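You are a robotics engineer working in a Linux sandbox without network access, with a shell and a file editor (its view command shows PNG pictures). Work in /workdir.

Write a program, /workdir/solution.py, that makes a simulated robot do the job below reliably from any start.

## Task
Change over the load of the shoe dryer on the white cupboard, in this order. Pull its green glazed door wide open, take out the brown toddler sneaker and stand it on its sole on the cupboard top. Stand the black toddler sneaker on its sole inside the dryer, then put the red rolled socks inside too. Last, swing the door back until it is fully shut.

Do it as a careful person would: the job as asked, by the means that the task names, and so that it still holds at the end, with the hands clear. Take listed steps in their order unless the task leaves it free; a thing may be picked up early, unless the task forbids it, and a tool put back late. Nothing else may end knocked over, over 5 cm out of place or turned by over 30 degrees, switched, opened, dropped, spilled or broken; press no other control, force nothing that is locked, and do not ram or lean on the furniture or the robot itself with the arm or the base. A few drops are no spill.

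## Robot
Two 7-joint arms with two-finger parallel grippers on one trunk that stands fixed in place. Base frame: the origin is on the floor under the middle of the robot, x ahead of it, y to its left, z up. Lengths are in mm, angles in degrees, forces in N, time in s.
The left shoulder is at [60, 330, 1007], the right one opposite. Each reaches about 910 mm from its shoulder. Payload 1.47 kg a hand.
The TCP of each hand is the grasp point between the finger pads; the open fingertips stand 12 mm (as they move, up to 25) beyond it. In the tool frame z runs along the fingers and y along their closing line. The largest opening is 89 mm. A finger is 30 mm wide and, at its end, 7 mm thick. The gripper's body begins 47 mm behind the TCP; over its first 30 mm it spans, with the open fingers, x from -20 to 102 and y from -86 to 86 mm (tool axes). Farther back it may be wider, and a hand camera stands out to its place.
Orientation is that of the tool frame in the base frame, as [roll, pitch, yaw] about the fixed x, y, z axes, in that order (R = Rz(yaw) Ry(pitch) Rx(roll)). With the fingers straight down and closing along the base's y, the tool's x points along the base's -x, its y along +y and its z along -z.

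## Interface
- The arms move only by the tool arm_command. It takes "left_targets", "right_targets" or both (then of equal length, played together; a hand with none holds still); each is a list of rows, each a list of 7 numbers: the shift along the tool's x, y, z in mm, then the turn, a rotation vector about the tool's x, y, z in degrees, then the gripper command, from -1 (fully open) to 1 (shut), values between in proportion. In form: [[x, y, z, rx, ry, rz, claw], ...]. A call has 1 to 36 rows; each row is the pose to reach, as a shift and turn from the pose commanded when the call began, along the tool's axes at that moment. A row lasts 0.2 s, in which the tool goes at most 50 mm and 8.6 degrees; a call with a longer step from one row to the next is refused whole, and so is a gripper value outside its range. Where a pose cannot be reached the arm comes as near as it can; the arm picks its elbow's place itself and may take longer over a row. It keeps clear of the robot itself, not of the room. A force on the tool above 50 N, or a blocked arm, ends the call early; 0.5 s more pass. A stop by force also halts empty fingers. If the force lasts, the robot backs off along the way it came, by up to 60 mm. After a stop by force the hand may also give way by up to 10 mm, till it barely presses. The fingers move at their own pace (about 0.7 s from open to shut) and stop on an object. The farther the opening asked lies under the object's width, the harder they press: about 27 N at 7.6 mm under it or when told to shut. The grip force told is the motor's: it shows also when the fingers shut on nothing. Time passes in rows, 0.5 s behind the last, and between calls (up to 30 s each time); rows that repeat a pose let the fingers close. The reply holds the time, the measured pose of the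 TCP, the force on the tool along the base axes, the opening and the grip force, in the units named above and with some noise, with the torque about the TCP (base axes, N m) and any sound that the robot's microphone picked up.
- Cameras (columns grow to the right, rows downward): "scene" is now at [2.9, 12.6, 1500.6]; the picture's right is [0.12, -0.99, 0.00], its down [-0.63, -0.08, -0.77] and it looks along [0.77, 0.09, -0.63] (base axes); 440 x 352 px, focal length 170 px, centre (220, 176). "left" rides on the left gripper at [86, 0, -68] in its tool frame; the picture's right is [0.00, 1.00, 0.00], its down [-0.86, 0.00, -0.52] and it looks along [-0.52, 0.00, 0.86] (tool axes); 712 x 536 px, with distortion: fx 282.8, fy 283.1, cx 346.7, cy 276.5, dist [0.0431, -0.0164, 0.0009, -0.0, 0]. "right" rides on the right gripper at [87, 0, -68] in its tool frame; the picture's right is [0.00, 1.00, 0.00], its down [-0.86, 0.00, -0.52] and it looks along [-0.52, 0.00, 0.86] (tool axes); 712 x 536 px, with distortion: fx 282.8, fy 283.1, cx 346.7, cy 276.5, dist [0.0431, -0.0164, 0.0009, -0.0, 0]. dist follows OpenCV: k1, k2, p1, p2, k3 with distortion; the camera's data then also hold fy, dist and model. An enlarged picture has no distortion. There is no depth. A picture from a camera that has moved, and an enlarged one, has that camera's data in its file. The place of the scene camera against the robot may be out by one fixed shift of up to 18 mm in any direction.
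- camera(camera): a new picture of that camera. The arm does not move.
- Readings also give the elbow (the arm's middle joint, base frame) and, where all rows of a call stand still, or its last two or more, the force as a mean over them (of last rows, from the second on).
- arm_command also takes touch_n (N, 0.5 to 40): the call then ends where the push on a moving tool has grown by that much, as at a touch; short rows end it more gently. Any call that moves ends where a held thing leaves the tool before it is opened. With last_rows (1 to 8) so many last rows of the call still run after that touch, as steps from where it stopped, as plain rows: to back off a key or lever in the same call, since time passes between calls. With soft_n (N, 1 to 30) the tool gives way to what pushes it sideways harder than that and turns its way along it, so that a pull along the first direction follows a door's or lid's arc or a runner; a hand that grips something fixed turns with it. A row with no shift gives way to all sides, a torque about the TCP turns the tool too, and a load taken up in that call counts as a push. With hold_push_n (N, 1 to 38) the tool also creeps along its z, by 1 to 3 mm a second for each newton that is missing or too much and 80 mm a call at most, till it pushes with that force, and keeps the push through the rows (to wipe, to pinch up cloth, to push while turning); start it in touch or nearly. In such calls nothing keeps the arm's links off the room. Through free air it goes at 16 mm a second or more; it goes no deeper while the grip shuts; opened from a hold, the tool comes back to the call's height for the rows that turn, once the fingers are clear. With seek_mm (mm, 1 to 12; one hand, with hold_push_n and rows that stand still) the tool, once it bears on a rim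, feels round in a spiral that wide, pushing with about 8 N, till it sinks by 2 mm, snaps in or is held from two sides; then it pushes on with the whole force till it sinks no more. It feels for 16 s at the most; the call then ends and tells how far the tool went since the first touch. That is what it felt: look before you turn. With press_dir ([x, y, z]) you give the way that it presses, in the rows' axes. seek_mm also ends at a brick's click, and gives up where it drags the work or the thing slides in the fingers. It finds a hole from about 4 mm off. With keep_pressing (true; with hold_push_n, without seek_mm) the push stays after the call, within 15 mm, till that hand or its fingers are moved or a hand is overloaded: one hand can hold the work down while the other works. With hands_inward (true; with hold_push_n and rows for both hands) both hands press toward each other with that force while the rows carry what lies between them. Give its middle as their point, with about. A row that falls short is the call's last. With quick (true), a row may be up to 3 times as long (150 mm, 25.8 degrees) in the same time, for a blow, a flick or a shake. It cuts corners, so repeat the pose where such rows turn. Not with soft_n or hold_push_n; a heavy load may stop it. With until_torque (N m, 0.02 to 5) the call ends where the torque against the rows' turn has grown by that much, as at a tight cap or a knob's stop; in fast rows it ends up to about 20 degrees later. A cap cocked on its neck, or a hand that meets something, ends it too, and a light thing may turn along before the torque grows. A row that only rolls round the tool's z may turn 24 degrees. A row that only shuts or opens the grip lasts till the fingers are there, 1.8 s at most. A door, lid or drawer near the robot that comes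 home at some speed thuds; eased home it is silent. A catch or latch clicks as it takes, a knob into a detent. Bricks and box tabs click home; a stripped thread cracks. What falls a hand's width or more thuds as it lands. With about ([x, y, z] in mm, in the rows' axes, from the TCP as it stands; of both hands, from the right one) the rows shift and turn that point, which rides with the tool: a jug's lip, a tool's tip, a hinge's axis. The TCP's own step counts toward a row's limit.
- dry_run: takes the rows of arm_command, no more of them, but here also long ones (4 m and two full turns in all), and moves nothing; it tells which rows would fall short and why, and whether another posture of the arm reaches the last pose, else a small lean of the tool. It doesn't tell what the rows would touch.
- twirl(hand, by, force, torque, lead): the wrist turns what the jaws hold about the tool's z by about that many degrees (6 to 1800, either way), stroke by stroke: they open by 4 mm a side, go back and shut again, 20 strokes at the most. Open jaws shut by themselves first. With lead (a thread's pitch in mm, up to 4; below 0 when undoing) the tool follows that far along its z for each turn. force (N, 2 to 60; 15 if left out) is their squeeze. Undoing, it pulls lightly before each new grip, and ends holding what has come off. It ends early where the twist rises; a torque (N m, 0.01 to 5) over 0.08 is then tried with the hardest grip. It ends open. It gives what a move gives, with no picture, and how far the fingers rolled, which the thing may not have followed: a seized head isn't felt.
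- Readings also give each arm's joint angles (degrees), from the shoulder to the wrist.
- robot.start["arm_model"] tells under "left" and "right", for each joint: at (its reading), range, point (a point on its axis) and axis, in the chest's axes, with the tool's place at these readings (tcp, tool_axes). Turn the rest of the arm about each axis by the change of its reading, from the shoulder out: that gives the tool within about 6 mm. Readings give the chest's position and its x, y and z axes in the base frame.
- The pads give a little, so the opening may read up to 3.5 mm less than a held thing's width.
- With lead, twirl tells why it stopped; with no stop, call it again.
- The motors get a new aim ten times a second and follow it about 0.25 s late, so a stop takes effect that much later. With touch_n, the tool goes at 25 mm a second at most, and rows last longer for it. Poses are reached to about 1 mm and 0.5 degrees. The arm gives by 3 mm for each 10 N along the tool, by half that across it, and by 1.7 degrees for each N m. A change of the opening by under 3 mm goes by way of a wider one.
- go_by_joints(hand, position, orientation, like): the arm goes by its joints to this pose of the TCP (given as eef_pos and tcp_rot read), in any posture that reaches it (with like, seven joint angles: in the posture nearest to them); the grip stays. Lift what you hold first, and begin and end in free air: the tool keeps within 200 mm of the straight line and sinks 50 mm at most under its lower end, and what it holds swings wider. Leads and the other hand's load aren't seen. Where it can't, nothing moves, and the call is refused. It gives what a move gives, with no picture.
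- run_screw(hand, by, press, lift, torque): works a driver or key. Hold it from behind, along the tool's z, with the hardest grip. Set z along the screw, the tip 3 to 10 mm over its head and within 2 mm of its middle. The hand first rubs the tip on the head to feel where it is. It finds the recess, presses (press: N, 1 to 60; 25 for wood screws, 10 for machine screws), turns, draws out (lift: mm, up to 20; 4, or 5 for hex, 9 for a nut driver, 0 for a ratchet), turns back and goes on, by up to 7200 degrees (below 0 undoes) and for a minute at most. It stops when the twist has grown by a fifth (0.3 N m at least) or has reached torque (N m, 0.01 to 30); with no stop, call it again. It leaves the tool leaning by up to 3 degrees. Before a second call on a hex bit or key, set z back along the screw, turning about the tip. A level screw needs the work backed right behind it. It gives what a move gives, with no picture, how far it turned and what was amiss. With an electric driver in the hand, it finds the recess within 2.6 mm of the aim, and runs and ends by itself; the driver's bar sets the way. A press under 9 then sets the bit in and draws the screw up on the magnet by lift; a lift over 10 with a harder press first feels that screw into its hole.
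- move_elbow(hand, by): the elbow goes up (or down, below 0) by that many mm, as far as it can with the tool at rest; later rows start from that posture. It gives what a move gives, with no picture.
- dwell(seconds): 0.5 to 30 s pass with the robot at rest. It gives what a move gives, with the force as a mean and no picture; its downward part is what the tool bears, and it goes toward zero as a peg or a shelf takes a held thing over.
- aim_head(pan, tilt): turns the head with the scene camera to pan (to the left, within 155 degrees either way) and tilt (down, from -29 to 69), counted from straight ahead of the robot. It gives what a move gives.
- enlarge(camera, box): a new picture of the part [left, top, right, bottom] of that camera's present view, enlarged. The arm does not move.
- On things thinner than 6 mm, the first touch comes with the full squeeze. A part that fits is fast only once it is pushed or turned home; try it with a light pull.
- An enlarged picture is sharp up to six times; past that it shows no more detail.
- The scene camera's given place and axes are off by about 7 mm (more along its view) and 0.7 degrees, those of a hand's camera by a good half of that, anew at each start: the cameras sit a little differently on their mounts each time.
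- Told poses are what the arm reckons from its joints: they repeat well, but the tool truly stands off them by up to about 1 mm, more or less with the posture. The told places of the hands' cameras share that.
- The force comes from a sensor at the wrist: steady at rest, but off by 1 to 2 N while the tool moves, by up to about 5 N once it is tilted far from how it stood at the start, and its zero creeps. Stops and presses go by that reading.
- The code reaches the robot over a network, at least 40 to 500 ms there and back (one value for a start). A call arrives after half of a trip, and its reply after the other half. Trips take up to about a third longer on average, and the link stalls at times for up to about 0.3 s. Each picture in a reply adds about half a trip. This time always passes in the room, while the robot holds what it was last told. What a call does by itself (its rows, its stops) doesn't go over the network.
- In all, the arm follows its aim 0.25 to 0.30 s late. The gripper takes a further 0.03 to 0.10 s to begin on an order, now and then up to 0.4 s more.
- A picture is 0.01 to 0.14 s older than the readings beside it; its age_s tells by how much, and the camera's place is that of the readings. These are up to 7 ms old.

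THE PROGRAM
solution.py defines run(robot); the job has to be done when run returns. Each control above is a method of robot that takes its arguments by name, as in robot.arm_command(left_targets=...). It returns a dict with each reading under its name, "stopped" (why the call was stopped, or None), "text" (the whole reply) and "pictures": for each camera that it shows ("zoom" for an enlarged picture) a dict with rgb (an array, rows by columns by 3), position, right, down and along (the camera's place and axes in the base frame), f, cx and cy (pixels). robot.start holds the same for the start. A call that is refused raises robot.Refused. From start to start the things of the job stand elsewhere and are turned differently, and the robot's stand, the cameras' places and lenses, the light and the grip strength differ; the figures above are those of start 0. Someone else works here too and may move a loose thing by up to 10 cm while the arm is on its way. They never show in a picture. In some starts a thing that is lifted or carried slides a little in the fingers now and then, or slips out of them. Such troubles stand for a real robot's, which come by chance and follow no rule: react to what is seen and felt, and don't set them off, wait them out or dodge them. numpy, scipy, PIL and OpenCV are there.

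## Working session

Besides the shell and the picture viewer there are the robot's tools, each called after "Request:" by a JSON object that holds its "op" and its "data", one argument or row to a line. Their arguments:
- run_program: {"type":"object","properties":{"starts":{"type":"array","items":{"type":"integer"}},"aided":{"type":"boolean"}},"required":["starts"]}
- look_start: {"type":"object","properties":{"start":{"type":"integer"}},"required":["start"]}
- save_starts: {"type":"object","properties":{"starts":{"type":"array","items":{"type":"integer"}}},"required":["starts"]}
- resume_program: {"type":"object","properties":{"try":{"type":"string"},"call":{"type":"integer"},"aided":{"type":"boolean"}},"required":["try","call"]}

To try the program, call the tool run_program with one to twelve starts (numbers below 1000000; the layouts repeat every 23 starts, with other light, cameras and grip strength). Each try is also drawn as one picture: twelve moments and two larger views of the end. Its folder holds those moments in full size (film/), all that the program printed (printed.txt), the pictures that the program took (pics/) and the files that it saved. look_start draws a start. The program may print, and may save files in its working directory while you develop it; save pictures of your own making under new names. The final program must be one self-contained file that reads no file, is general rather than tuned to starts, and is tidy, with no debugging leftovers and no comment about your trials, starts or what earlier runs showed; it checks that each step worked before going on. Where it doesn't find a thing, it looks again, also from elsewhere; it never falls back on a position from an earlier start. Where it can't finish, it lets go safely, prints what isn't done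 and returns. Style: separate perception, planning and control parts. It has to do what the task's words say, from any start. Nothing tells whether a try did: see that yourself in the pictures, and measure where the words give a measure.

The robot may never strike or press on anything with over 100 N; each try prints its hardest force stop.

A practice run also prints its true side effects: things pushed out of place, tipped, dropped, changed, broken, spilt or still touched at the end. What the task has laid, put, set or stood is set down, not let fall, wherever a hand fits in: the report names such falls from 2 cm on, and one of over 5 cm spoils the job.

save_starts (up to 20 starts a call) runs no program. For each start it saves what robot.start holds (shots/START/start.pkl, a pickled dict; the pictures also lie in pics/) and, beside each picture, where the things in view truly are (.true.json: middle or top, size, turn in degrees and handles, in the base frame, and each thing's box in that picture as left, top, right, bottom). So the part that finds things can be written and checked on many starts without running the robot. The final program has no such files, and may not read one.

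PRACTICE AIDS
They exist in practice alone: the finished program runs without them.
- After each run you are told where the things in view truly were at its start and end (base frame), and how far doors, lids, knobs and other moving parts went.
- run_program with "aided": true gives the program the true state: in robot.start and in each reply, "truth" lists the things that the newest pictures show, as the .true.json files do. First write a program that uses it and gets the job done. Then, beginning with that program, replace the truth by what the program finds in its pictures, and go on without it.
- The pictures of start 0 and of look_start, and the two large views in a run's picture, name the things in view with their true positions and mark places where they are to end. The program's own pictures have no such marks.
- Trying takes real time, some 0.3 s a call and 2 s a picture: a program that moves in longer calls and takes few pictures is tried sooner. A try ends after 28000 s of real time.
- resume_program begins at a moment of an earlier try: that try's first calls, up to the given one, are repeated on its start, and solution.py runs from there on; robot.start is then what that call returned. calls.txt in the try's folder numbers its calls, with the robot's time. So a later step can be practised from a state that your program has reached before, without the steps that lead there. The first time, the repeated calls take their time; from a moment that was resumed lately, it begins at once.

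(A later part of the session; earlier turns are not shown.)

```bash
cd /workdir; cat dev/src/70_task.py
```

```text
# ======================================================================================
# The job
# ======================================================================================

UNSEEN_ROOM = Box(np.eye(4), (450, -2000, 0), (2000, 2000, 1165))
HEAD_AIMS = (10, 40), (45, 40), (-25, 40)
MOST_TRANSFERS = 8


class Job:
    """The steps of the job: each one looks, plans, moves, and checks what came of it."""

    def __init__(self, robot):
        self.body, self.survey, self.room = Body(robot), Survey(), None
        self.confirmed = set()

    def steps(self):
        return [('find the dryer', self.survey_room),
                ('open the door', self.open_door),
                ('stand the brown sneaker on the cupboard', lambda: self.bring(BROWN)),
                ('stand the black sneaker in the dryer', lambda: self.bring(BLACK)),
                ('put the socks into the dryer', lambda: self.bring(SOCKS)),
                ('check the load', self.check_load),
                ('shut the door', self.shut_door)]

    # Getting about and looking

    def travel(self, hand, posture):
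        if self.room is None:
            self.body.travel(hand, posture, [UNSEEN_ROOM])
        else:
            self.body.travel(hand, posture, self.room.solids(), [self.room.shelf_space()])

    def park(self, hands=HANDS):
        for hand in hands:
            if np.abs(self.body.joints(hand) - PARKED).max() > 12:
                self.travel(hand, PARKED)

    def go_to(self, motion, opening=OPEN):
        """Take the hand to where the motion begins, with the other one out of the way."""
        self.park([hand for hand in HANDS if hand != motion.hand])
        if self.body.opening(motion.hand) > opening + 2:
            self.body.grip(motion.hand, opening)
        self.travel(motion.hand, motion.posture)
        if self.body.opening(motion.hand) < opening - 2:
            self.body.grip(motion.hand, opening)

    def look(self, hand):
        return self.survey.calibrate(self.body.picture(hand))

    def views(self, plan):
        """Pictures from the planned view, and then from either side of it."""
        for turned in (0, -25, 25):
            motion = plan(self.room, turned)
            if motion:
                self.go_to(motion)
                yield self.look(motion.hand)

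    def overview(self):
        """An enlarged picture of the dryer and the cupboard beside it, with the arms parked."""
        self.park()
        whole = self.survey.place(self.body.picture('scene'))
        corners = transform(self.room.dryer, list(product((-120, 300), (30, -760), (TOP, DRYER_TOP))))
        pixels = np.clip(whole.pixels(corners), 0, whole.size)
        box = np.r_[pixels.min(0), pixels.max(0)].astype(int).tolist()
        return self.survey.place(self.body.picture('scene', box))

    def fit(self, picture, body, guess, doubt):
        """Correct the pose of the dryer or the cupboard; tells whether the picture showed it."""
        blinds = self.room.casing() if body == 'dryer' else self.room.blinds()
        shown = self.survey.add(picture, body, guess, doubt, blinds)
        for fitted in {name for _, name, _ in self.survey.found} - {'tool'}:
            setattr(self.room, fitted, self.survey.bodies[fitted])
        return shown

    def notice(self, picture, sought=()):
        """Follow the known things in a picture, and look in it for the sought ones."""
        for name in SHAPES:
            if name in self.room.things or name in sought:
                self.room, shown = observe(picture, self.room, name)
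                if shown:
                    self.confirmed.add(name)

    def find(self, names, inside=False):
        """Look until each of the things has been seen where it now is; inside the dryer first."""
        plans = [plan_top_view, plan_rack_view] if self.room.door_angle > 60 else [plan_top_view]
        views = [self.views(plan) for plan in (plans[::-1] if inside else plans)]
        for view in views * 3:
            missing = [name for name in names if name not in self.confirmed & set(self.room.things)]
            if not missing:
                return
            picture = next(view, None)
            if picture:
                self.notice(picture, missing)
        for name in names:
            if name not in self.room.things:
                raise Failure(f'the {name} could not be found')

    # The furniture

    def survey_room(self):
        for hand in HANDS:
            self.body.move(hand, [moved(self.body.pose(hand), (-50, 0, 120))])
            self.travel(hand, PARKED)
        dryer = find_dryer(self.body.picture('scene'))
        for aim in HEAD_AIMS:
            if dryer is None:
                self.body.aim_head(*aim)
                dryer = find_dryer(self.body.picture('scene'))
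        if dryer is None:
            raise Failure('no green door is in sight')
        self.room = Room(dryer, dryer @ shift(-110, -740))
        self.fit(self.overview(), 'dryer', dryer, 40)
        front = next((picture for picture in self.views(plan_front_view)
                      if self.fit(picture, 'dryer', self.room.dryer, 45)), None)
        if front is None:
            raise Failure('the door could not be measured')
        pictures = [front]
        for picture in self.views(plan_top_view):
            pictures.append(picture)
            cupboard = find_cupboard([self.survey.place(each) for each in pictures], self.room)
            if cupboard is not None and self.fit(picture, 'cupboard', cupboard, 8):
                self.notice(self.survey.place(picture), (BLACK, SOCKS))
                return self.find((BLACK, SOCKS))
        raise Failure('the edges of the cupboard could not be found')

    # The door

    def check_door(self, hand):
        """Hold the door's expected angle against a picture, and if they differ, against another."""
        angle = find_door_angle(self.look(hand), self.room)
        if angle is None or abs(angle - self.room.door_angle) > 4:
            if angle is not None:
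                self.room.door_angle = angle
            self.park()
            afar = find_door_angle(self.overview(), self.room)
            if afar is not None:
                self.room.door_angle = afar

    def swing(self, hand, hold, end):
        """Take the door to an angle, and keep count of how far it came."""
        room, body = self.room, self.body
        start, first = room.door_angle, body.pose(hand)
        hold = invert(room.door()) @ first
        stopped = body.move(hand, door_arc(room, hold, start, end)[1:], speed=100)
        room.door_angle = start - wrap(yaw_of(body.pose(hand) @ invert(first)))
        return not stopped

    def latch(self, hand):
        """Ease the held door home, with more push only as long as the latch has not clicked."""
        body, room = self.body, self.room
        hold = invert(room.door()) @ body.pose(hand)
        for push in (10, 18, 28):
            stopped = body.move(hand, [room.door(-2.5) @ hold], speed=10, touch_n=push)
            self.latched = body.heard('click')
            if self.latched:
                break
        room.door_angle = 0.0

    def move_by_handle(self, end):
        motion = plan_handle(self.room, self.room.door_angle, end)
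        if motion is None:
            raise Failure('the handle is out of reach')
        body, hand = self.body, motion.hand
        self.go_to(motion)
        picture = self.look(hand)
        if end > self.room.door_angle and self.room.door_angle < 1:
            self.fit(picture, 'dryer', self.room.dryer, 12)
        body.grip(hand, HANDLE_OPENING)
        grip = self.room.door() @ motion.hold
        blocked = (body.move(hand, [backed_off(grip, 30)], speed=100)
                   or body.move(hand, [grip], touch_n=10))
        if not blocked and 7 < body.grip(hand, 0) < 20:
            body.relax(hand)
            if self.swing(hand, motion.hold, max(end, 4.0)) and end == 0:
                self.latch(hand)
        body.grip(hand, HANDLE_OPENING)
        body.move(hand, [backed_off(body.pose(hand), 70)])
        self.check_door(hand)

    def move_by_edge(self, end):
        motion = plan_edge(self.room, self.room.door_angle, end)
        if motion is None:
            raise Failure("the door's edge is out of reach")
        body, hand = self.body, motion.hand
        self.go_to(motion, EDGE_OPENING)
        grip = self.room.door() @ motion.hold
        blocked = (body.move(hand, [backed_off(grip, 35)], speed=100)
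                   or body.move(hand, [grip], touch_n=6))
        if not blocked:
            body.grip(hand, motion.legs['swing'].opening)
            self.swing(hand, motion.hold, end)
            body.grip(hand, EDGE_OPENING)
        body.move(hand, [backed_off(body.pose(hand), 70)])
        self.check_door(hand)

    def open_door(self):
        for _ in range(6):
            if self.room.door_angle > WIDE_OPEN - 5:
                return
            if self.room.door_angle < AJAR - 8:
                self.move_by_handle(AJAR)
            else:
                self.move_by_edge(WIDE_OPEN)
        raise Failure('the door did not come open')

    def shut_door(self):
        self.latched = False
        for _ in range(6):
            if self.room.door_angle > AJAR + 8:
                self.move_by_edge(AJAR)
            else:
                self.move_by_handle(0)
            if self.latched and self.room.door_angle < 3:
                return
        raise Failure('the door did not latch')

    # The things

    def approach(self, transfer):
        """Bring the open fingers round the thing, looking twice on the way.

        Returns the Transfer as it then stands, or None with the hand back in free air.
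        """
        body, hand, name = self.body, transfer.motion.hand, transfer.name
        way = transfer.motion.legs['reach'].waypoints
        self.go_to(transfer.motion, transfer.motion.legs['reach'].opening)
        for stage, options in (1, {'speed': 100}), (2, {'touch_n': 6}):
            self.notice(self.look(hand))
            transfer = name in self.room.things and CarryPlanner(self.room, name).adjusted(transfer)
            if not transfer:
                body.move(hand, way[:stage][::-1])
                return None
            way = transfer.motion.legs['reach'].waypoints
            body.move(hand, [way[stage]], **options)
            if separation(body.pose(hand), way[stage])[0] > 6:
                self.room.failed[name, transfer.grasp] += 1
                self.confirmed.discard(name)
                body.move(hand, way[:stage][::-1], speed=100)
                return None
        return transfer

    def pick_up(self, transfer):
        """Grip and lift the thing; if it does not come along, leave it and go back to free air."""
        body, hand = self.body, transfer.motion.hand
        reach, route = transfer.motion.legs['reach'], transfer.motion.legs['carry'].waypoints
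        self.look(hand)
        width = body.grip(hand, 0)
        self.look(hand)
        if 25 < width < 75:
            lifted = moved(route[1], (0, 0, LIFT + route[0][2, 3] - route[1][2, 3]))
            if not body.move(hand, [lifted], speed=60) and body.opening(hand) > max(25, width - 5):
                self.look(hand)
                return True
            self.lower(hand, route[0])
        self.room.failed[transfer.name, transfer.grasp] += 1
        body.grip(hand, reach.opening)
        body.move(hand, reach.waypoints[1::-1], speed=100)
        return False

    def lower(self, hand, pose):
        """Let the hand down to about that pose, till what it holds touches down."""
        if self.body.holds(hand):
            self.body.move(hand, [moved(pose, (0, 0, -20))], speed=20, touch_n=3)

    def put_down(self, hand, route, leave):
        """Carry the held thing along the route, set it down and leave it; tells whether it got there."""
        body = self.body
        if body.move(hand, [*route[:-1], moved(route[-1], (0, 0, LIFT))], speed=150) or not body.holds(hand):
            return False
        self.look(hand)
        self.lower(hand, route[-1])
        body.grip(hand, leave.opening)
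        body.move(hand, leave.waypoints[1:], speed=100)
        return True

    def carry(self, transfer):
        """Take the lifted thing to its goal, or back if the way is blocked; returns where it is left."""
        body, hand, legs = self.body, transfer.motion.hand, transfer.motion.legs
        if self.put_down(hand, legs['carry'].waypoints[1:], legs['leave']):
            return transfer.goal
        if body.holds(hand):
            poses = legs['carry'].poses()
            back = poses[separation(poses, body.pose(hand))[0].argmin():1:-1]
            leave = replace(legs['reach'], waypoints=legs['reach'].waypoints[::-1])
            if self.put_down(hand, [*back, poses[0]], leave):
                self.room.failed[transfer.name, transfer.grasp] += 1
                return transfer.start
        thing = body.pose(hand) @ invert(transfer.motion.hold)
        below = planar(*thing[:2, 3], self.room.level_at(thing[:3, 3]) or TOP, yaw_of(thing))
        self.room = self.room.with_thing(transfer.name, below)
        self.look(hand)
        self.let_go(hand, legs['reach'].opening)
        return below

    def let_go(self, hand, opening=OPEN):
        """Set down what the hand may still hold, open it and draw it back."""
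        self.lower(hand, moved(self.body.pose(hand), (0, 0, -90)))
        self.body.grip(hand, opening)
        self.body.move(hand, [plan_retreat(self.room, hand, self.body.pose(hand), opening)], speed=80)

    def carry_out(self, transfer):
        transfer = self.approach(transfer)
        if transfer:
            if self.pick_up(transfer):
                self.room = self.room.with_thing(transfer.name, self.carry(transfer))
            self.confirmed.discard(transfer.name)
            self.notice(self.look(transfer.motion.hand))

    def bring(self, name):
        """Move things, one at a time and planning anew, till this one is seen in its place."""
        inside = name == BROWN
        for _ in range(MOST_TRANSFERS):
            self.find(list(SHAPES), inside)
            if in_place(self.room, name):
                return
            first_out = name == BROWN and self.room.in_dryer(self.room.things[name])
            steps = plan_steps(self.room, name, room_for_later(self.room) if first_out else ())
            if not steps:
                raise Failure(f'no way was found to move the {name}')
            self.carry_out(steps[0])
            inside = self.room.in_dryer(self.room.things.get(steps[0].name, steps[0].start))
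        raise Failure(f'the {name} would not stay in the fingers or in its place')

    def check_load(self):
        self.confirmed.clear()
        self.find(list(SHAPES), inside=True)
        for name in SHAPES:
            self.bring(name)

    def withdraw(self):
        self.park()


def run(robot):
    job = Job(robot)
    steps = job.steps()
    for index, (_, step) in enumerate(steps):
        try:
            step()
        except Failure as failure:
            print(f'Stopped, as {failure}. Not done:', '; '.join(title for title, _ in steps[index:]))
            break
    job.withdraw()
```

```bash
cd /workdir; cat dev/src/10_geometry.py dev/src/20_robot.py dev/src/30_room.py
```

```text
"""Change over the load of a shoe dryer with two arms.

Parts: geometry, models of robot and room, perception, planning, control, and the job.
Lengths are in mm, angles in degrees, forces in N; poses are 4 x 4 matrices in the base frame.
"""
from collections import Counter
from dataclasses import dataclass, field, replace
from itertools import islice, product

import cv2
import numpy as np
from scipy.ndimage import map_coordinates
from scipy.optimize import least_squares, minimize
from scipy.spatial.transform import Rotation


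class Failure(Exception):
    """A step could not be done."""


# ======================================================================================
# Geometry
# ======================================================================================

def turn(axis, degrees):
    """Rotation about 'x', 'y' or 'z'; an array of angles gives an array of poses."""
    angle = np.radians(np.asarray(degrees, float))
    i, j = {'x': (1, 2), 'y': (2, 0), 'z': (0, 1)}[axis]
    pose = np.tile(np.eye(4), angle.shape + (1, 1))
    pose[..., i, i] = pose[..., j, j] = np.cos(angle)
    pose[..., j, i] = np.sin(angle)
    pose[..., i, j] = -pose[..., j, i]
    return pose


def shift(x=0.0, y=0.0, z=0.0):
    vector = np.stack(np.broadcast_arrays(x, y, z), -1)
    pose = np.tile(np.eye(4), vector.shape[:-1] + (1, 1))
    pose[..., :3, 3] = vector
    return pose


def planar(x, y, z, yaw):
    return shift(x, y, z) @ turn('z', yaw)


def pointing(heading, pitch):
    """Tool attitude with the fingers along heading, pitched down, and the camera on top."""
    return turn('z', heading) @ turn('y', 90.0 + np.asarray(pitch)) @ turn('z', 180.0)


def invert(pose):
    out = np.array(pose)
    out[..., :3, :3] = np.swapaxes(pose[..., :3, :3], -1, -2)
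    out[..., :3, 3] = -np.einsum('...ij,...j->...i', out[..., :3, :3], pose[..., :3, 3])
    return out


def transform(pose, points):
    """Points (..., n, 3) given in the frame of pose (..., 4, 4), in the outer frame."""
    points = np.asarray(points, float)
    if points.ndim == 1:
        return pose[..., :3, :3] @ points + pose[..., :3, 3]
    return points @ np.swapaxes(pose[..., :3, :3], -1, -2) + pose[..., None, :3, 3]


def moved(pose, vector):
    """The pose shifted along the base axes."""
    return shift(*vector) @ pose


def yaw_of(pose):
    return np.degrees(np.arctan2(pose[..., 1, 0], pose[..., 0, 0]))


def wrap(degrees):
    return (degrees + 180.0) % 360.0 - 180.0


def rotation_vector(matrix):
    return Rotation.from_matrix(matrix[..., :3, :3]).as_rotvec(degrees=True)


def small_motion(vector):
    """Pose from a shift and a rotation vector."""
    pose = shift(*vector[:3])
    pose[:3, :3] = Rotation.from_rotvec(vector[3:], degrees=True).as_matrix()
    return pose


def separation(a, b):
    """Distance and angle between two poses."""
    between = invert(a) @ b
    return (np.linalg.norm(between[..., :3, 3], axis=-1),
            np.linalg.norm(rotation_vector(between), axis=-1))


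def blend(a, b, share):
    between = invert(a) @ b
    return a @ small_motion(share * np.r_[between[:3, 3], rotation_vector(between)])


def subdivide(waypoints, step=20.0, angle=6.0):
    """Poses along the straight lines between the waypoints."""
    poses = [waypoints[0]]
    for a, b in zip(waypoints, waypoints[1:]):
        far, turned = separation(a, b)
        count = int(np.ceil(max(far / step, turned / angle)))
        poses += [blend(a, b, (i + 1) / count) for i in range(count)]
    return np.array(poses)


@dataclass
class Balls:
    """Spheres that stand in for a body: centres (..., n, 3) and radii (n)."""
    centres: np.ndarray
    radii: np.ndarray

    def at(self, pose):
        return Balls(transform(pose, self.centres), self.radii)

    def gap(self, solids, most=90.0):
        """Least distance to any of the solids, up to most."""
        centres = self.centres.reshape(-1, *self.centres.shape[-2:])
        middle = centres.mean(1)
        reach = (np.linalg.norm(centres - middle[:, None], axis=-1) + self.radii).max(1)
        gaps = np.full(len(centres), most)
        for solid in solids:
            near = solid.distance(middle) - reach < gaps
            gaps[near] = np.minimum(gaps[near], (solid.distance(centres[near]) - self.radii).min(1))
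        return gaps.reshape(self.centres.shape[:-2])

    def gap_to_balls(self, other):
        apart = self.centres[..., :, None, :] - other.centres[..., None, :, :]
        reach = self.radii[:, None] + other.radii
        return (np.sqrt((apart ** 2).sum(-1)) - reach).min((-1, -2))


@dataclass
class Box:
    """The block from low to high in the frame of pose."""
    pose: np.ndarray
    low: tuple
    high: tuple

    def distance(self, points):
        local = (points - self.pose[:3, 3]) @ self.pose[:3, :3]
        x, y, z = np.moveaxis(np.maximum(self.low - local, local - self.high), -1, 0)
        outside = np.sqrt(np.maximum(x, 0) ** 2 + np.maximum(y, 0) ** 2 + np.maximum(z, 0) ** 2)
        return outside + np.minimum(np.maximum(np.maximum(x, y), z), 0)

    def entry(self, origin, rays):
        """At what multiple of each ray from the origin the block begins; endless if it is missed."""
        start = transform(invert(self.pose), origin)
        local = rays @ self.pose[:3, :3] + 1e-12
        a, b = (self.low - start) / local, (self.high - start) / local
        enter, leave = np.minimum(a, b).max(-1), np.maximum(a, b).min(-1)
        return np.where((enter < leave) & (enter > 0), enter, np.inf)


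@dataclass
class Hull:
    """The convex body inside the planes (normal, offset) in the frame of pose."""
    pose: np.ndarray
    planes: np.ndarray

    def distance(self, points):
        local = (points - self.pose[:3, 3]) @ self.pose[:3, :3]
        return (local @ self.planes[:, :3].T + self.planes[:, 3]).max(-1)


# ======================================================================================
# Model of the robot
# ======================================================================================

HANDS = ('right', 'left')
OPEN = 88.9
FINGER_WIDTH = 30.0
SHOULDER = np.array([60.0, -330.0, 1007.0])
LINKS = np.array([[0, 0, 0], [0, 0, 0], [0, 0, 293], [52.5, 0, 0], [-77.5, 0, 342.5],
                  [0, 0, 0], [-76, 0, 97], [0, 0, 149.8]], float)
JOINT_LOW = np.array([-175, -116, -175, -3, -175, -95, -175], float)
JOINT_HIGH = np.array([175, 118, 175, 181, 175, 178, 175], float)
EASY_POSTURE = np.array([15, -20, -10, 110, 0, 55, 0], float)
PARKED = np.array([-25, -45, 0, 115, 0, 75, 0], float)
CAMERA_MOUNT = shift(86.4, 0, -68.1) @ turn('y', -31.1) @ turn('z', 90)
STAND = [Box(np.eye(4), (-170, -470, 690), (190, 470, 742)),
         Box(np.eye(4), (-140, -40, 740), (-55, 40, 1420)),
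         Box(np.eye(4), (-140, -90, 1420), (60, 90, 1620))]
# Capsules of the right arm: link, one end, the other end, radius.
CAPSULES = [(0, (0, 0, -230), (0, 0, 0), 50), (0, (0, 0, 0), (0, 85, 0), 52),
            (1, (0, 90, 0), (0, 85, 125), 47), (1, (0, 45, 130), (0, 0, 140), 50),
            (1, (0, 0, 180), (0, 0, 240), 50), (2, (25, 0, -30), (52, 0, 0), 52),
            (2, (52, -30, 0), (52, -60, 0), 50), (3, (-20, -68, 25), (-70, -55, 95), 44),
            (3, (-77, 0, 100), (-77, 0, 210), 47), (4, (0, -45, -105), (0, -52, -35), 37),
            (4, (0, 20, 0), (0, -42, 0), 45), (5, (-38, 0, 0), (-76, 0, -5), 48),
            (5, (-76, 0, 35), (-76, 0, 85), 43)]


def finger_linkage(opening):
    """Cosine and sine of the linkage's swing, and how far the tips stand beyond the TCP."""
    swing = 0.85 * (1 - opening / OPEN)
    cos, sin = np.cos(swing), np.sin(swing)
    return cos, sin, 35.5 * sin + 42 * cos - 30


def finger_balls(opening):
    """The two fingers with their linkage, in the tool frame."""
    (cos, sin, tip), pad = finger_linkage(opening), opening / 2
    half = [(x, pad + 3.5, tip - 4, 4) for x in (-11, 0, 11)]
    half += [(x, pad + 6, tip - back, 6) for x in (-9, 9) for back in (16, 28)]
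    half += [(x, pad + 14, tip - 43, 9) for x in (-7, 7)]
    half += [(0, pad + 25, tip - 60, 11), (0, 35 + 41 * cos - 23 * sin, 41 * sin + 23 * cos - 91, 11)]
    rows = np.array([(x, side * y, z, r) for x, y, z, r in half for side in (1, -1)])
    return Balls(rows[:, :3], rows[:, 3])


def palm_balls():
    """The gripper's body with its camera, in the tool frame."""
    rows = [(x, y, -59, 12) for x in (-10, 10) for y in (-40, -20, 0, 20, 40)]
    rows += [(0, y, -82, 27) for y in (-26, 0, 26)]
    rows += [(0, y, -110, 35) for y in (-16, 16)] + [(0, y, -140, 39) for y in (-8, 8)]
    rows += [(-46, y, z, 14) for y in (-10, 10) for z in (-89, -108)]
    rows += [(96, 0, -80, 23), (62, 0, -107, 11), (0, 0, -170, 42), (0, 46, -167, 10),
             (0, -46, -167, 10)]
    rows = np.array(rows, float)
    return Balls(rows[:, :3], rows[:, 3])


PALM = palm_balls()


def hand_balls(opening):
    fingers = finger_balls(opening)
    return Balls(np.r_[fingers.centres, PALM.centres], np.r_[fingers.radii, PALM.radii])


class Arm:
    """Kinematics and bulk of one arm; the left one is the mirror image of the right."""

    def __init__(self, hand):
        self.side = 1.0 if hand == 'right' else -1.0
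        self.mirror = np.array([1.0, self.side, 1.0])
        self.shoulder = SHOULDER * self.mirror
        links, centres, radii = [], [], []
        for link, a, b, radius in CAPSULES:
            count = int(np.ceil(np.linalg.norm(np.subtract(a, b)) / 45)) + 1
            links += [link] * count
            radii += [radius] * count
            centres += list(np.linspace(a, b, count) * self.mirror)
        self.ball_links = np.array(links)
        self.ball_centres, self.ball_radii = np.array(centres), np.array(radii, float)

    def frames(self, joints):
        """Poses (..., 8, 4, 4) of the seven links and the tool."""
        joints = np.asarray(joints, float)
        pose, out = shift(*self.shoulder), []
        for j in range(7):
            step = turn('y', joints[..., j]) if j % 2 else turn('z', self.side * joints[..., j])
            step[..., :3, 3] = LINKS[j]
            pose = pose @ step
            out.append(pose)
        out.append(pose @ planar(*LINKS[7], 180.0))
        return np.stack(out, -3)

    def tool(self, joints):
        return self.frames(joints)[..., 7, :, :]

    def balls(self, frames, links=range(7)):
        chosen = np.isin(self.ball_links, links)
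        of = frames[..., self.ball_links[chosen], :3, :]
        centres = np.einsum('...nij,nj->...ni', of[..., :3], self.ball_centres[chosen])
        return Balls(centres + of[..., 3], self.ball_radii[chosen])

    def overreach(self, poses):
        """How much too far the wrist's centre is at best; below 0 within reach."""
        to_shoulder = transform(invert(poses), self.shoulder)
        across = np.hypot(to_shoulder[..., 0], to_shoulder[..., 1]) + LINKS[6, 0]
        along = to_shoulder[..., 2] + LINKS[6, 2] + LINKS[7, 2]
        span = np.linalg.norm(LINKS[2] + LINKS[3]) + np.linalg.norm(LINKS[4])
        return np.hypot(across, along) - span

    def postures(self, pose):
        """All joint angles that reach the pose, over a grid of the last joint; easy ones first."""
        def matrix(axis, angle):
            return turn(axis, angle)[..., :3, :3]

        def slope(x, z):
            return np.degrees(np.arctan2(x, z))

        attitude = pose[:3, :3] * np.outer(self.mirror, self.mirror)
        q7 = np.arange(-162.0, 163.0, 4.0)
        r6 = attitude @ matrix('z', 180.0 - q7)
        wrist = pose[:3, 3] * self.mirror - LINKS[7, 2] * attitude[:, 2] - r6 @ LINKS[6] - SHOULDER
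        upper, fore = LINKS[2] + LINKS[3], LINKS[4]
        cos = ((wrist ** 2).sum(1) - upper @ upper - fore @ fore) / (
            2 * np.linalg.norm(upper) * np.linalg.norm(fore))
        q4 = slope(*upper[::2]) - slope(*fore[::2]) + np.degrees(np.arccos(np.clip(cos, -1, 1)))
        in4 = matrix('y', -q4) @ upper + fore
        in6 = np.einsum('nji,nj->ni', r6, wrist)
        sin5 = -in6[:, 1] / in4[:, 0]
        solvable = (np.abs(cos) < 1) & (np.abs(sin5) < 1)
        principal = np.degrees(np.arcsin(np.clip(sin5, -1, 1)))
        found = []
        for q5, sign in product((principal, 180 - principal), (1, -1)):
            q6 = slope(in4[:, 0] * np.cos(np.radians(q5)), in4[:, 2]) - slope(in6[:, 0], in6[:, 2])
            r3 = r6 @ matrix('y', -q6) @ matrix('z', -q5) @ matrix('y', -q4)
            q1 = slope(sign * r3[:, 1, 2], sign * r3[:, 0, 2])
            q2 = sign * np.degrees(np.arccos(np.clip(r3[:, 2, 2], -1, 1)))
            q3 = slope(sign * r3[:, 2, 1], -sign * r3[:, 2, 0])
            found.append(wrap(np.c_[q1, q2, q3, q4, q5, q6, q7])[solvable])
        joints = np.vstack(found)
        joints = joints[self.leeway(joints) > 0]
        return joints[np.argsort(self.strain(joints))]

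    @staticmethod
    def leeway(joints):
        """Degrees left to the joints' ends and to a stretched or folded elbow, less a reserve."""
        ends = np.minimum(joints - JOINT_LOW, JOINT_HIGH - joints).min(-1) - 8
        return np.minimum(ends, np.minimum(joints[..., 3] - 36, 168 - joints[..., 3]))

    @staticmethod
    def strain(joints):
        weights = np.array([0.8, 0.5, 0.8, 0.3, 1.0, 0.6, 0.6])
        return np.linalg.norm((joints - EASY_POSTURE) * weights, axis=-1)

    def follow(self, joints, poses):
        """Joint paths (n, k, 7) from n postures along k poses, by least joint motion as the
        robot does it, and for each whether it keeps to the poses without a jump."""
        joints, path = np.array(joints, float), []
        kept = np.ones(len(joints), bool)
        for pose in poses:
            before = joints
            for _ in range(3):
                frames = self.frames(joints)
                tool = frames[:, 7]
                axes = frames[:, :7, :3, 2] * self.side
                axes[:, 1::2] = frames[:, 1:7:2, :3, 1]
                levers = (tool[:, None, :3, 3] - frames[:, :7, :3, 3]) / 1000
                jacobian = np.concatenate([np.cross(axes, levers), axes], -1)
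                twist = np.cross(tool[:, :3, :3], pose[:3, :3], axis=-2).sum(-1) / 2
                error = np.c_[(pose[:3, 3] - tool[:, :3, 3]) / 1000, twist]
                square = np.swapaxes(jacobian, 1, 2) @ jacobian + 1e-5 * np.eye(6)
                step = jacobian @ np.linalg.solve(square, error[..., None])
                joints = joints + np.degrees(step[..., 0])
            kept &= np.linalg.norm(error, axis=1) < 1e-3
            kept &= (np.abs(joints - before).max(1) < 24) & (self.leeway(joints) > 0)
            path.append(joints)
        return np.stack(path, 1), kept


ARMS = {hand: Arm(hand) for hand in HANDS}


# ======================================================================================
# Model of the room
# ======================================================================================
# The dryer's frame lies on the floor under the hinge, x into the dryer and y to its left.
# The cupboard's frame lies on the floor under its top's front right corner, with like axes.

TOP = 800.0
RACK = 836.0
CEILING = 1084.0
DRYER_WIDTH, DRYER_DEPTH, DRYER_TOP = 400.0, 388.0, 1155.0
WALL = 16.0
DOOR_THICKNESS, DOOR_BOTTOM, DOOR_TOP = 18.0, 812.0, 1097.0
WINDOW = (-341.0, -35.0), (859.0, 1056.0)
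HANDLE = np.array([-40.0, -370.0, 955.0])
CUPBOARD_DEPTH, CUPBOARD_WIDTH, CUPBOARD_DOORS = 455.0, 1300.0, 22.0


class Shape:
    """A thing as cross-sections along its length x, standing on z = 0.

    A section is (x, right, left, shoulder, crown, top): it is as wide as right to left up to
    the height of its shoulder, and narrows from there to crown times that at its top.
    """

    def __init__(self, sections):
        self.sections = np.array(sections, float)
        self.length = np.ptp(self.sections[:, 0])
        self.width = np.ptp(self.sections[:, 1:3])
        self.height = self.sections[:, 5].max()
        x, right, left, shoulder, crown, top = self.sections.T
        middle, half = (left + right) / 2, (left - right) / 2 * crown
        outline = [(right, 0 * x), (right, shoulder), (middle - half, top),
                   (middle + half, top), (left, shoulder), (left, 0 * x)]
        self.points = np.vstack([np.c_[x, y, z] for y, z in outline])
        self.balls = Balls(self.points, np.zeros(len(self.points)))
        normals = np.array([(x, y, z) for x, y, z in product((-2, -1, 0, 1, 2), repeat=3)
                            if np.gcd.reduce((x, y, z)) == 1 and (z >= 0 or x == y == 0)
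                            and abs(x) + abs(y) + abs(z) < 4], float)
        normals /= np.linalg.norm(normals, axis=1, keepdims=True)
        self.planes = np.c_[normals, -(self.points @ normals.T).max(0)]

    def solid(self, pose):
        return Hull(pose, self.planes)


BROWN, BLACK, SOCKS = 'brown sneaker', 'black sneaker', 'red socks'
SHAPES = {
    BROWN: Shape([(-67, -10, 10, 20, .8, 62), (-55, -21, 21, 20, .7, 64), (-10, -26, 26, 15, .5, 66),
                  (15, -29, 29, 15, .4, 54), (40, -29, 29, 15, .5, 40), (58, -22, 22, 15, .6, 32),
                  (67, -9, 9, 15, .6, 24)]),
    BLACK: Shape([(-71, -10, 10, 20, .8, 58), (-58, -22, 22, 20, .7, 61), (-8, -28, 28, 15, .5, 70),
                  (17, -31, 31, 15, .4, 57), (42, -31, 31, 15, .5, 40), (61, -24, 24, 15, .6, 31),
                  (71, -10, 10, 15, .6, 22)]),
    SOCKS: Shape([(-43, -32, 32, 42, .5, 59), (43, -32, 32, 42, .5, 59)]),
}


@dataclass
class Room:
    """What is known of the furniture, the loose things' poses by name, and grasps that failed."""
    dryer: np.ndarray
    cupboard: np.ndarray
    door_angle: float = 0.0
    things: dict = field(default_factory=dict)
    failed: Counter = field(default_factory=Counter)

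    def door(self, angle=None):
        return self.dryer @ turn('z', -np.asarray(self.door_angle if angle is None else angle))

    def door_solids(self, angle=None):
        """The door's leaf and its handle."""
        pose = self.door(angle)
        return [Box(pose, (0, -DRYER_WIDTH, DOOR_BOTTOM), (DOOR_THICKNESS, 0, DOOR_TOP)),
                Box(pose, HANDLE - (7, 7, 75), HANDLE + (40, 7, 75))]

    def surfaces(self):
        """What things stand on: the cupboard, and the dryer's base with the rack."""
        return [Box(self.cupboard, (-CUPBOARD_DOORS, 0, 0), (CUPBOARD_DEPTH, CUPBOARD_WIDTH, TOP)),
                Box(self.dryer, (DOOR_THICKNESS, -DRYER_WIDTH, TOP), (DRYER_DEPTH, 0, RACK))]

    def casing(self):
        """The dryer's sides, roof, front panel and back."""
        front, right = DOOR_THICKNESS, -DRYER_WIDTH
        return [Box(self.dryer, (front, right, TOP), (DRYER_DEPTH, right + WALL, DRYER_TOP)),
                Box(self.dryer, (front, -WALL, TOP), (DRYER_DEPTH, 0, DRYER_TOP)),
                Box(self.dryer, (front, right, CEILING), (DRYER_DEPTH, 0, DRYER_TOP)),
                Box(self.dryer, (0, right, DOOR_TOP), (front, 0, DRYER_TOP)),
                Box(self.dryer, (330, right, TOP), (DRYER_DEPTH, 0, DRYER_TOP))]

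    def walls(self):
        """The dryer's casing, controls and cord, the things on its left, and the room's walls."""
        right = -DRYER_WIDTH
        return self.casing() + [
            Box(self.dryer, (-10, right, DOOR_TOP), (0, 0, DRYER_TOP)),
            Box(self.dryer, (335, right - 90, TOP), (DRYER_DEPTH + 60, right, TOP + 40)),
            Box(self.dryer, (10, 40, TOP), (440, 700, 1040)),
            Box(self.cupboard, (-1500, -900, 0), (900, -520, 2500)), self.back_wall()]

    def back_wall(self):
        return Box(self.cupboard, (CUPBOARD_DEPTH - 50, -600, 0), (900, 2000, 2500))

    def blinds(self):
        """What hides things from a camera."""
        return self.casing() + self.door_solids()

    def thing_solids(self):
        return [SHAPES[name].solid(pose) for name, pose in self.things.items()]

    def obstacles(self):
        return self.walls() + self.door_solids() + self.thing_solids()

    def solids(self):
        return self.surfaces() + self.obstacles()

    def shelf_space(self):
        """Where loose things may stand on the cupboard."""
        return Box(self.cupboard, (-CUPBOARD_DOORS, 0, TOP), (CUPBOARD_DEPTH, CUPBOARD_WIDTH, TOP + 75))

    def with_thing(self, name, pose):
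        return replace(self, things={**self.things, name: pose})

    def without(self, name):
        return replace(self, things={key: pose for key, pose in self.things.items() if key != name})

    def level_at(self, point):
        """The height of the rack or of the free cupboard top under the point, or None."""
        depth, side, _ = transform(invert(self.dryer), point)
        x, y, _ = transform(invert(self.cupboard), point)
        if -DRYER_WIDTH < side < 0 and depth > DOOR_THICKNESS:
            return RACK if depth < DRYER_DEPTH else None
        return TOP if side < 0 and -CUPBOARD_DOORS < x < CUPBOARD_DEPTH and y > 0 else None

    def in_dryer(self, pose):
        x, y, _ = transform(invert(self.dryer), pose[:3, 3])
        return bool(0 < x < DRYER_DEPTH and -DRYER_WIDTH < y < 0)
```

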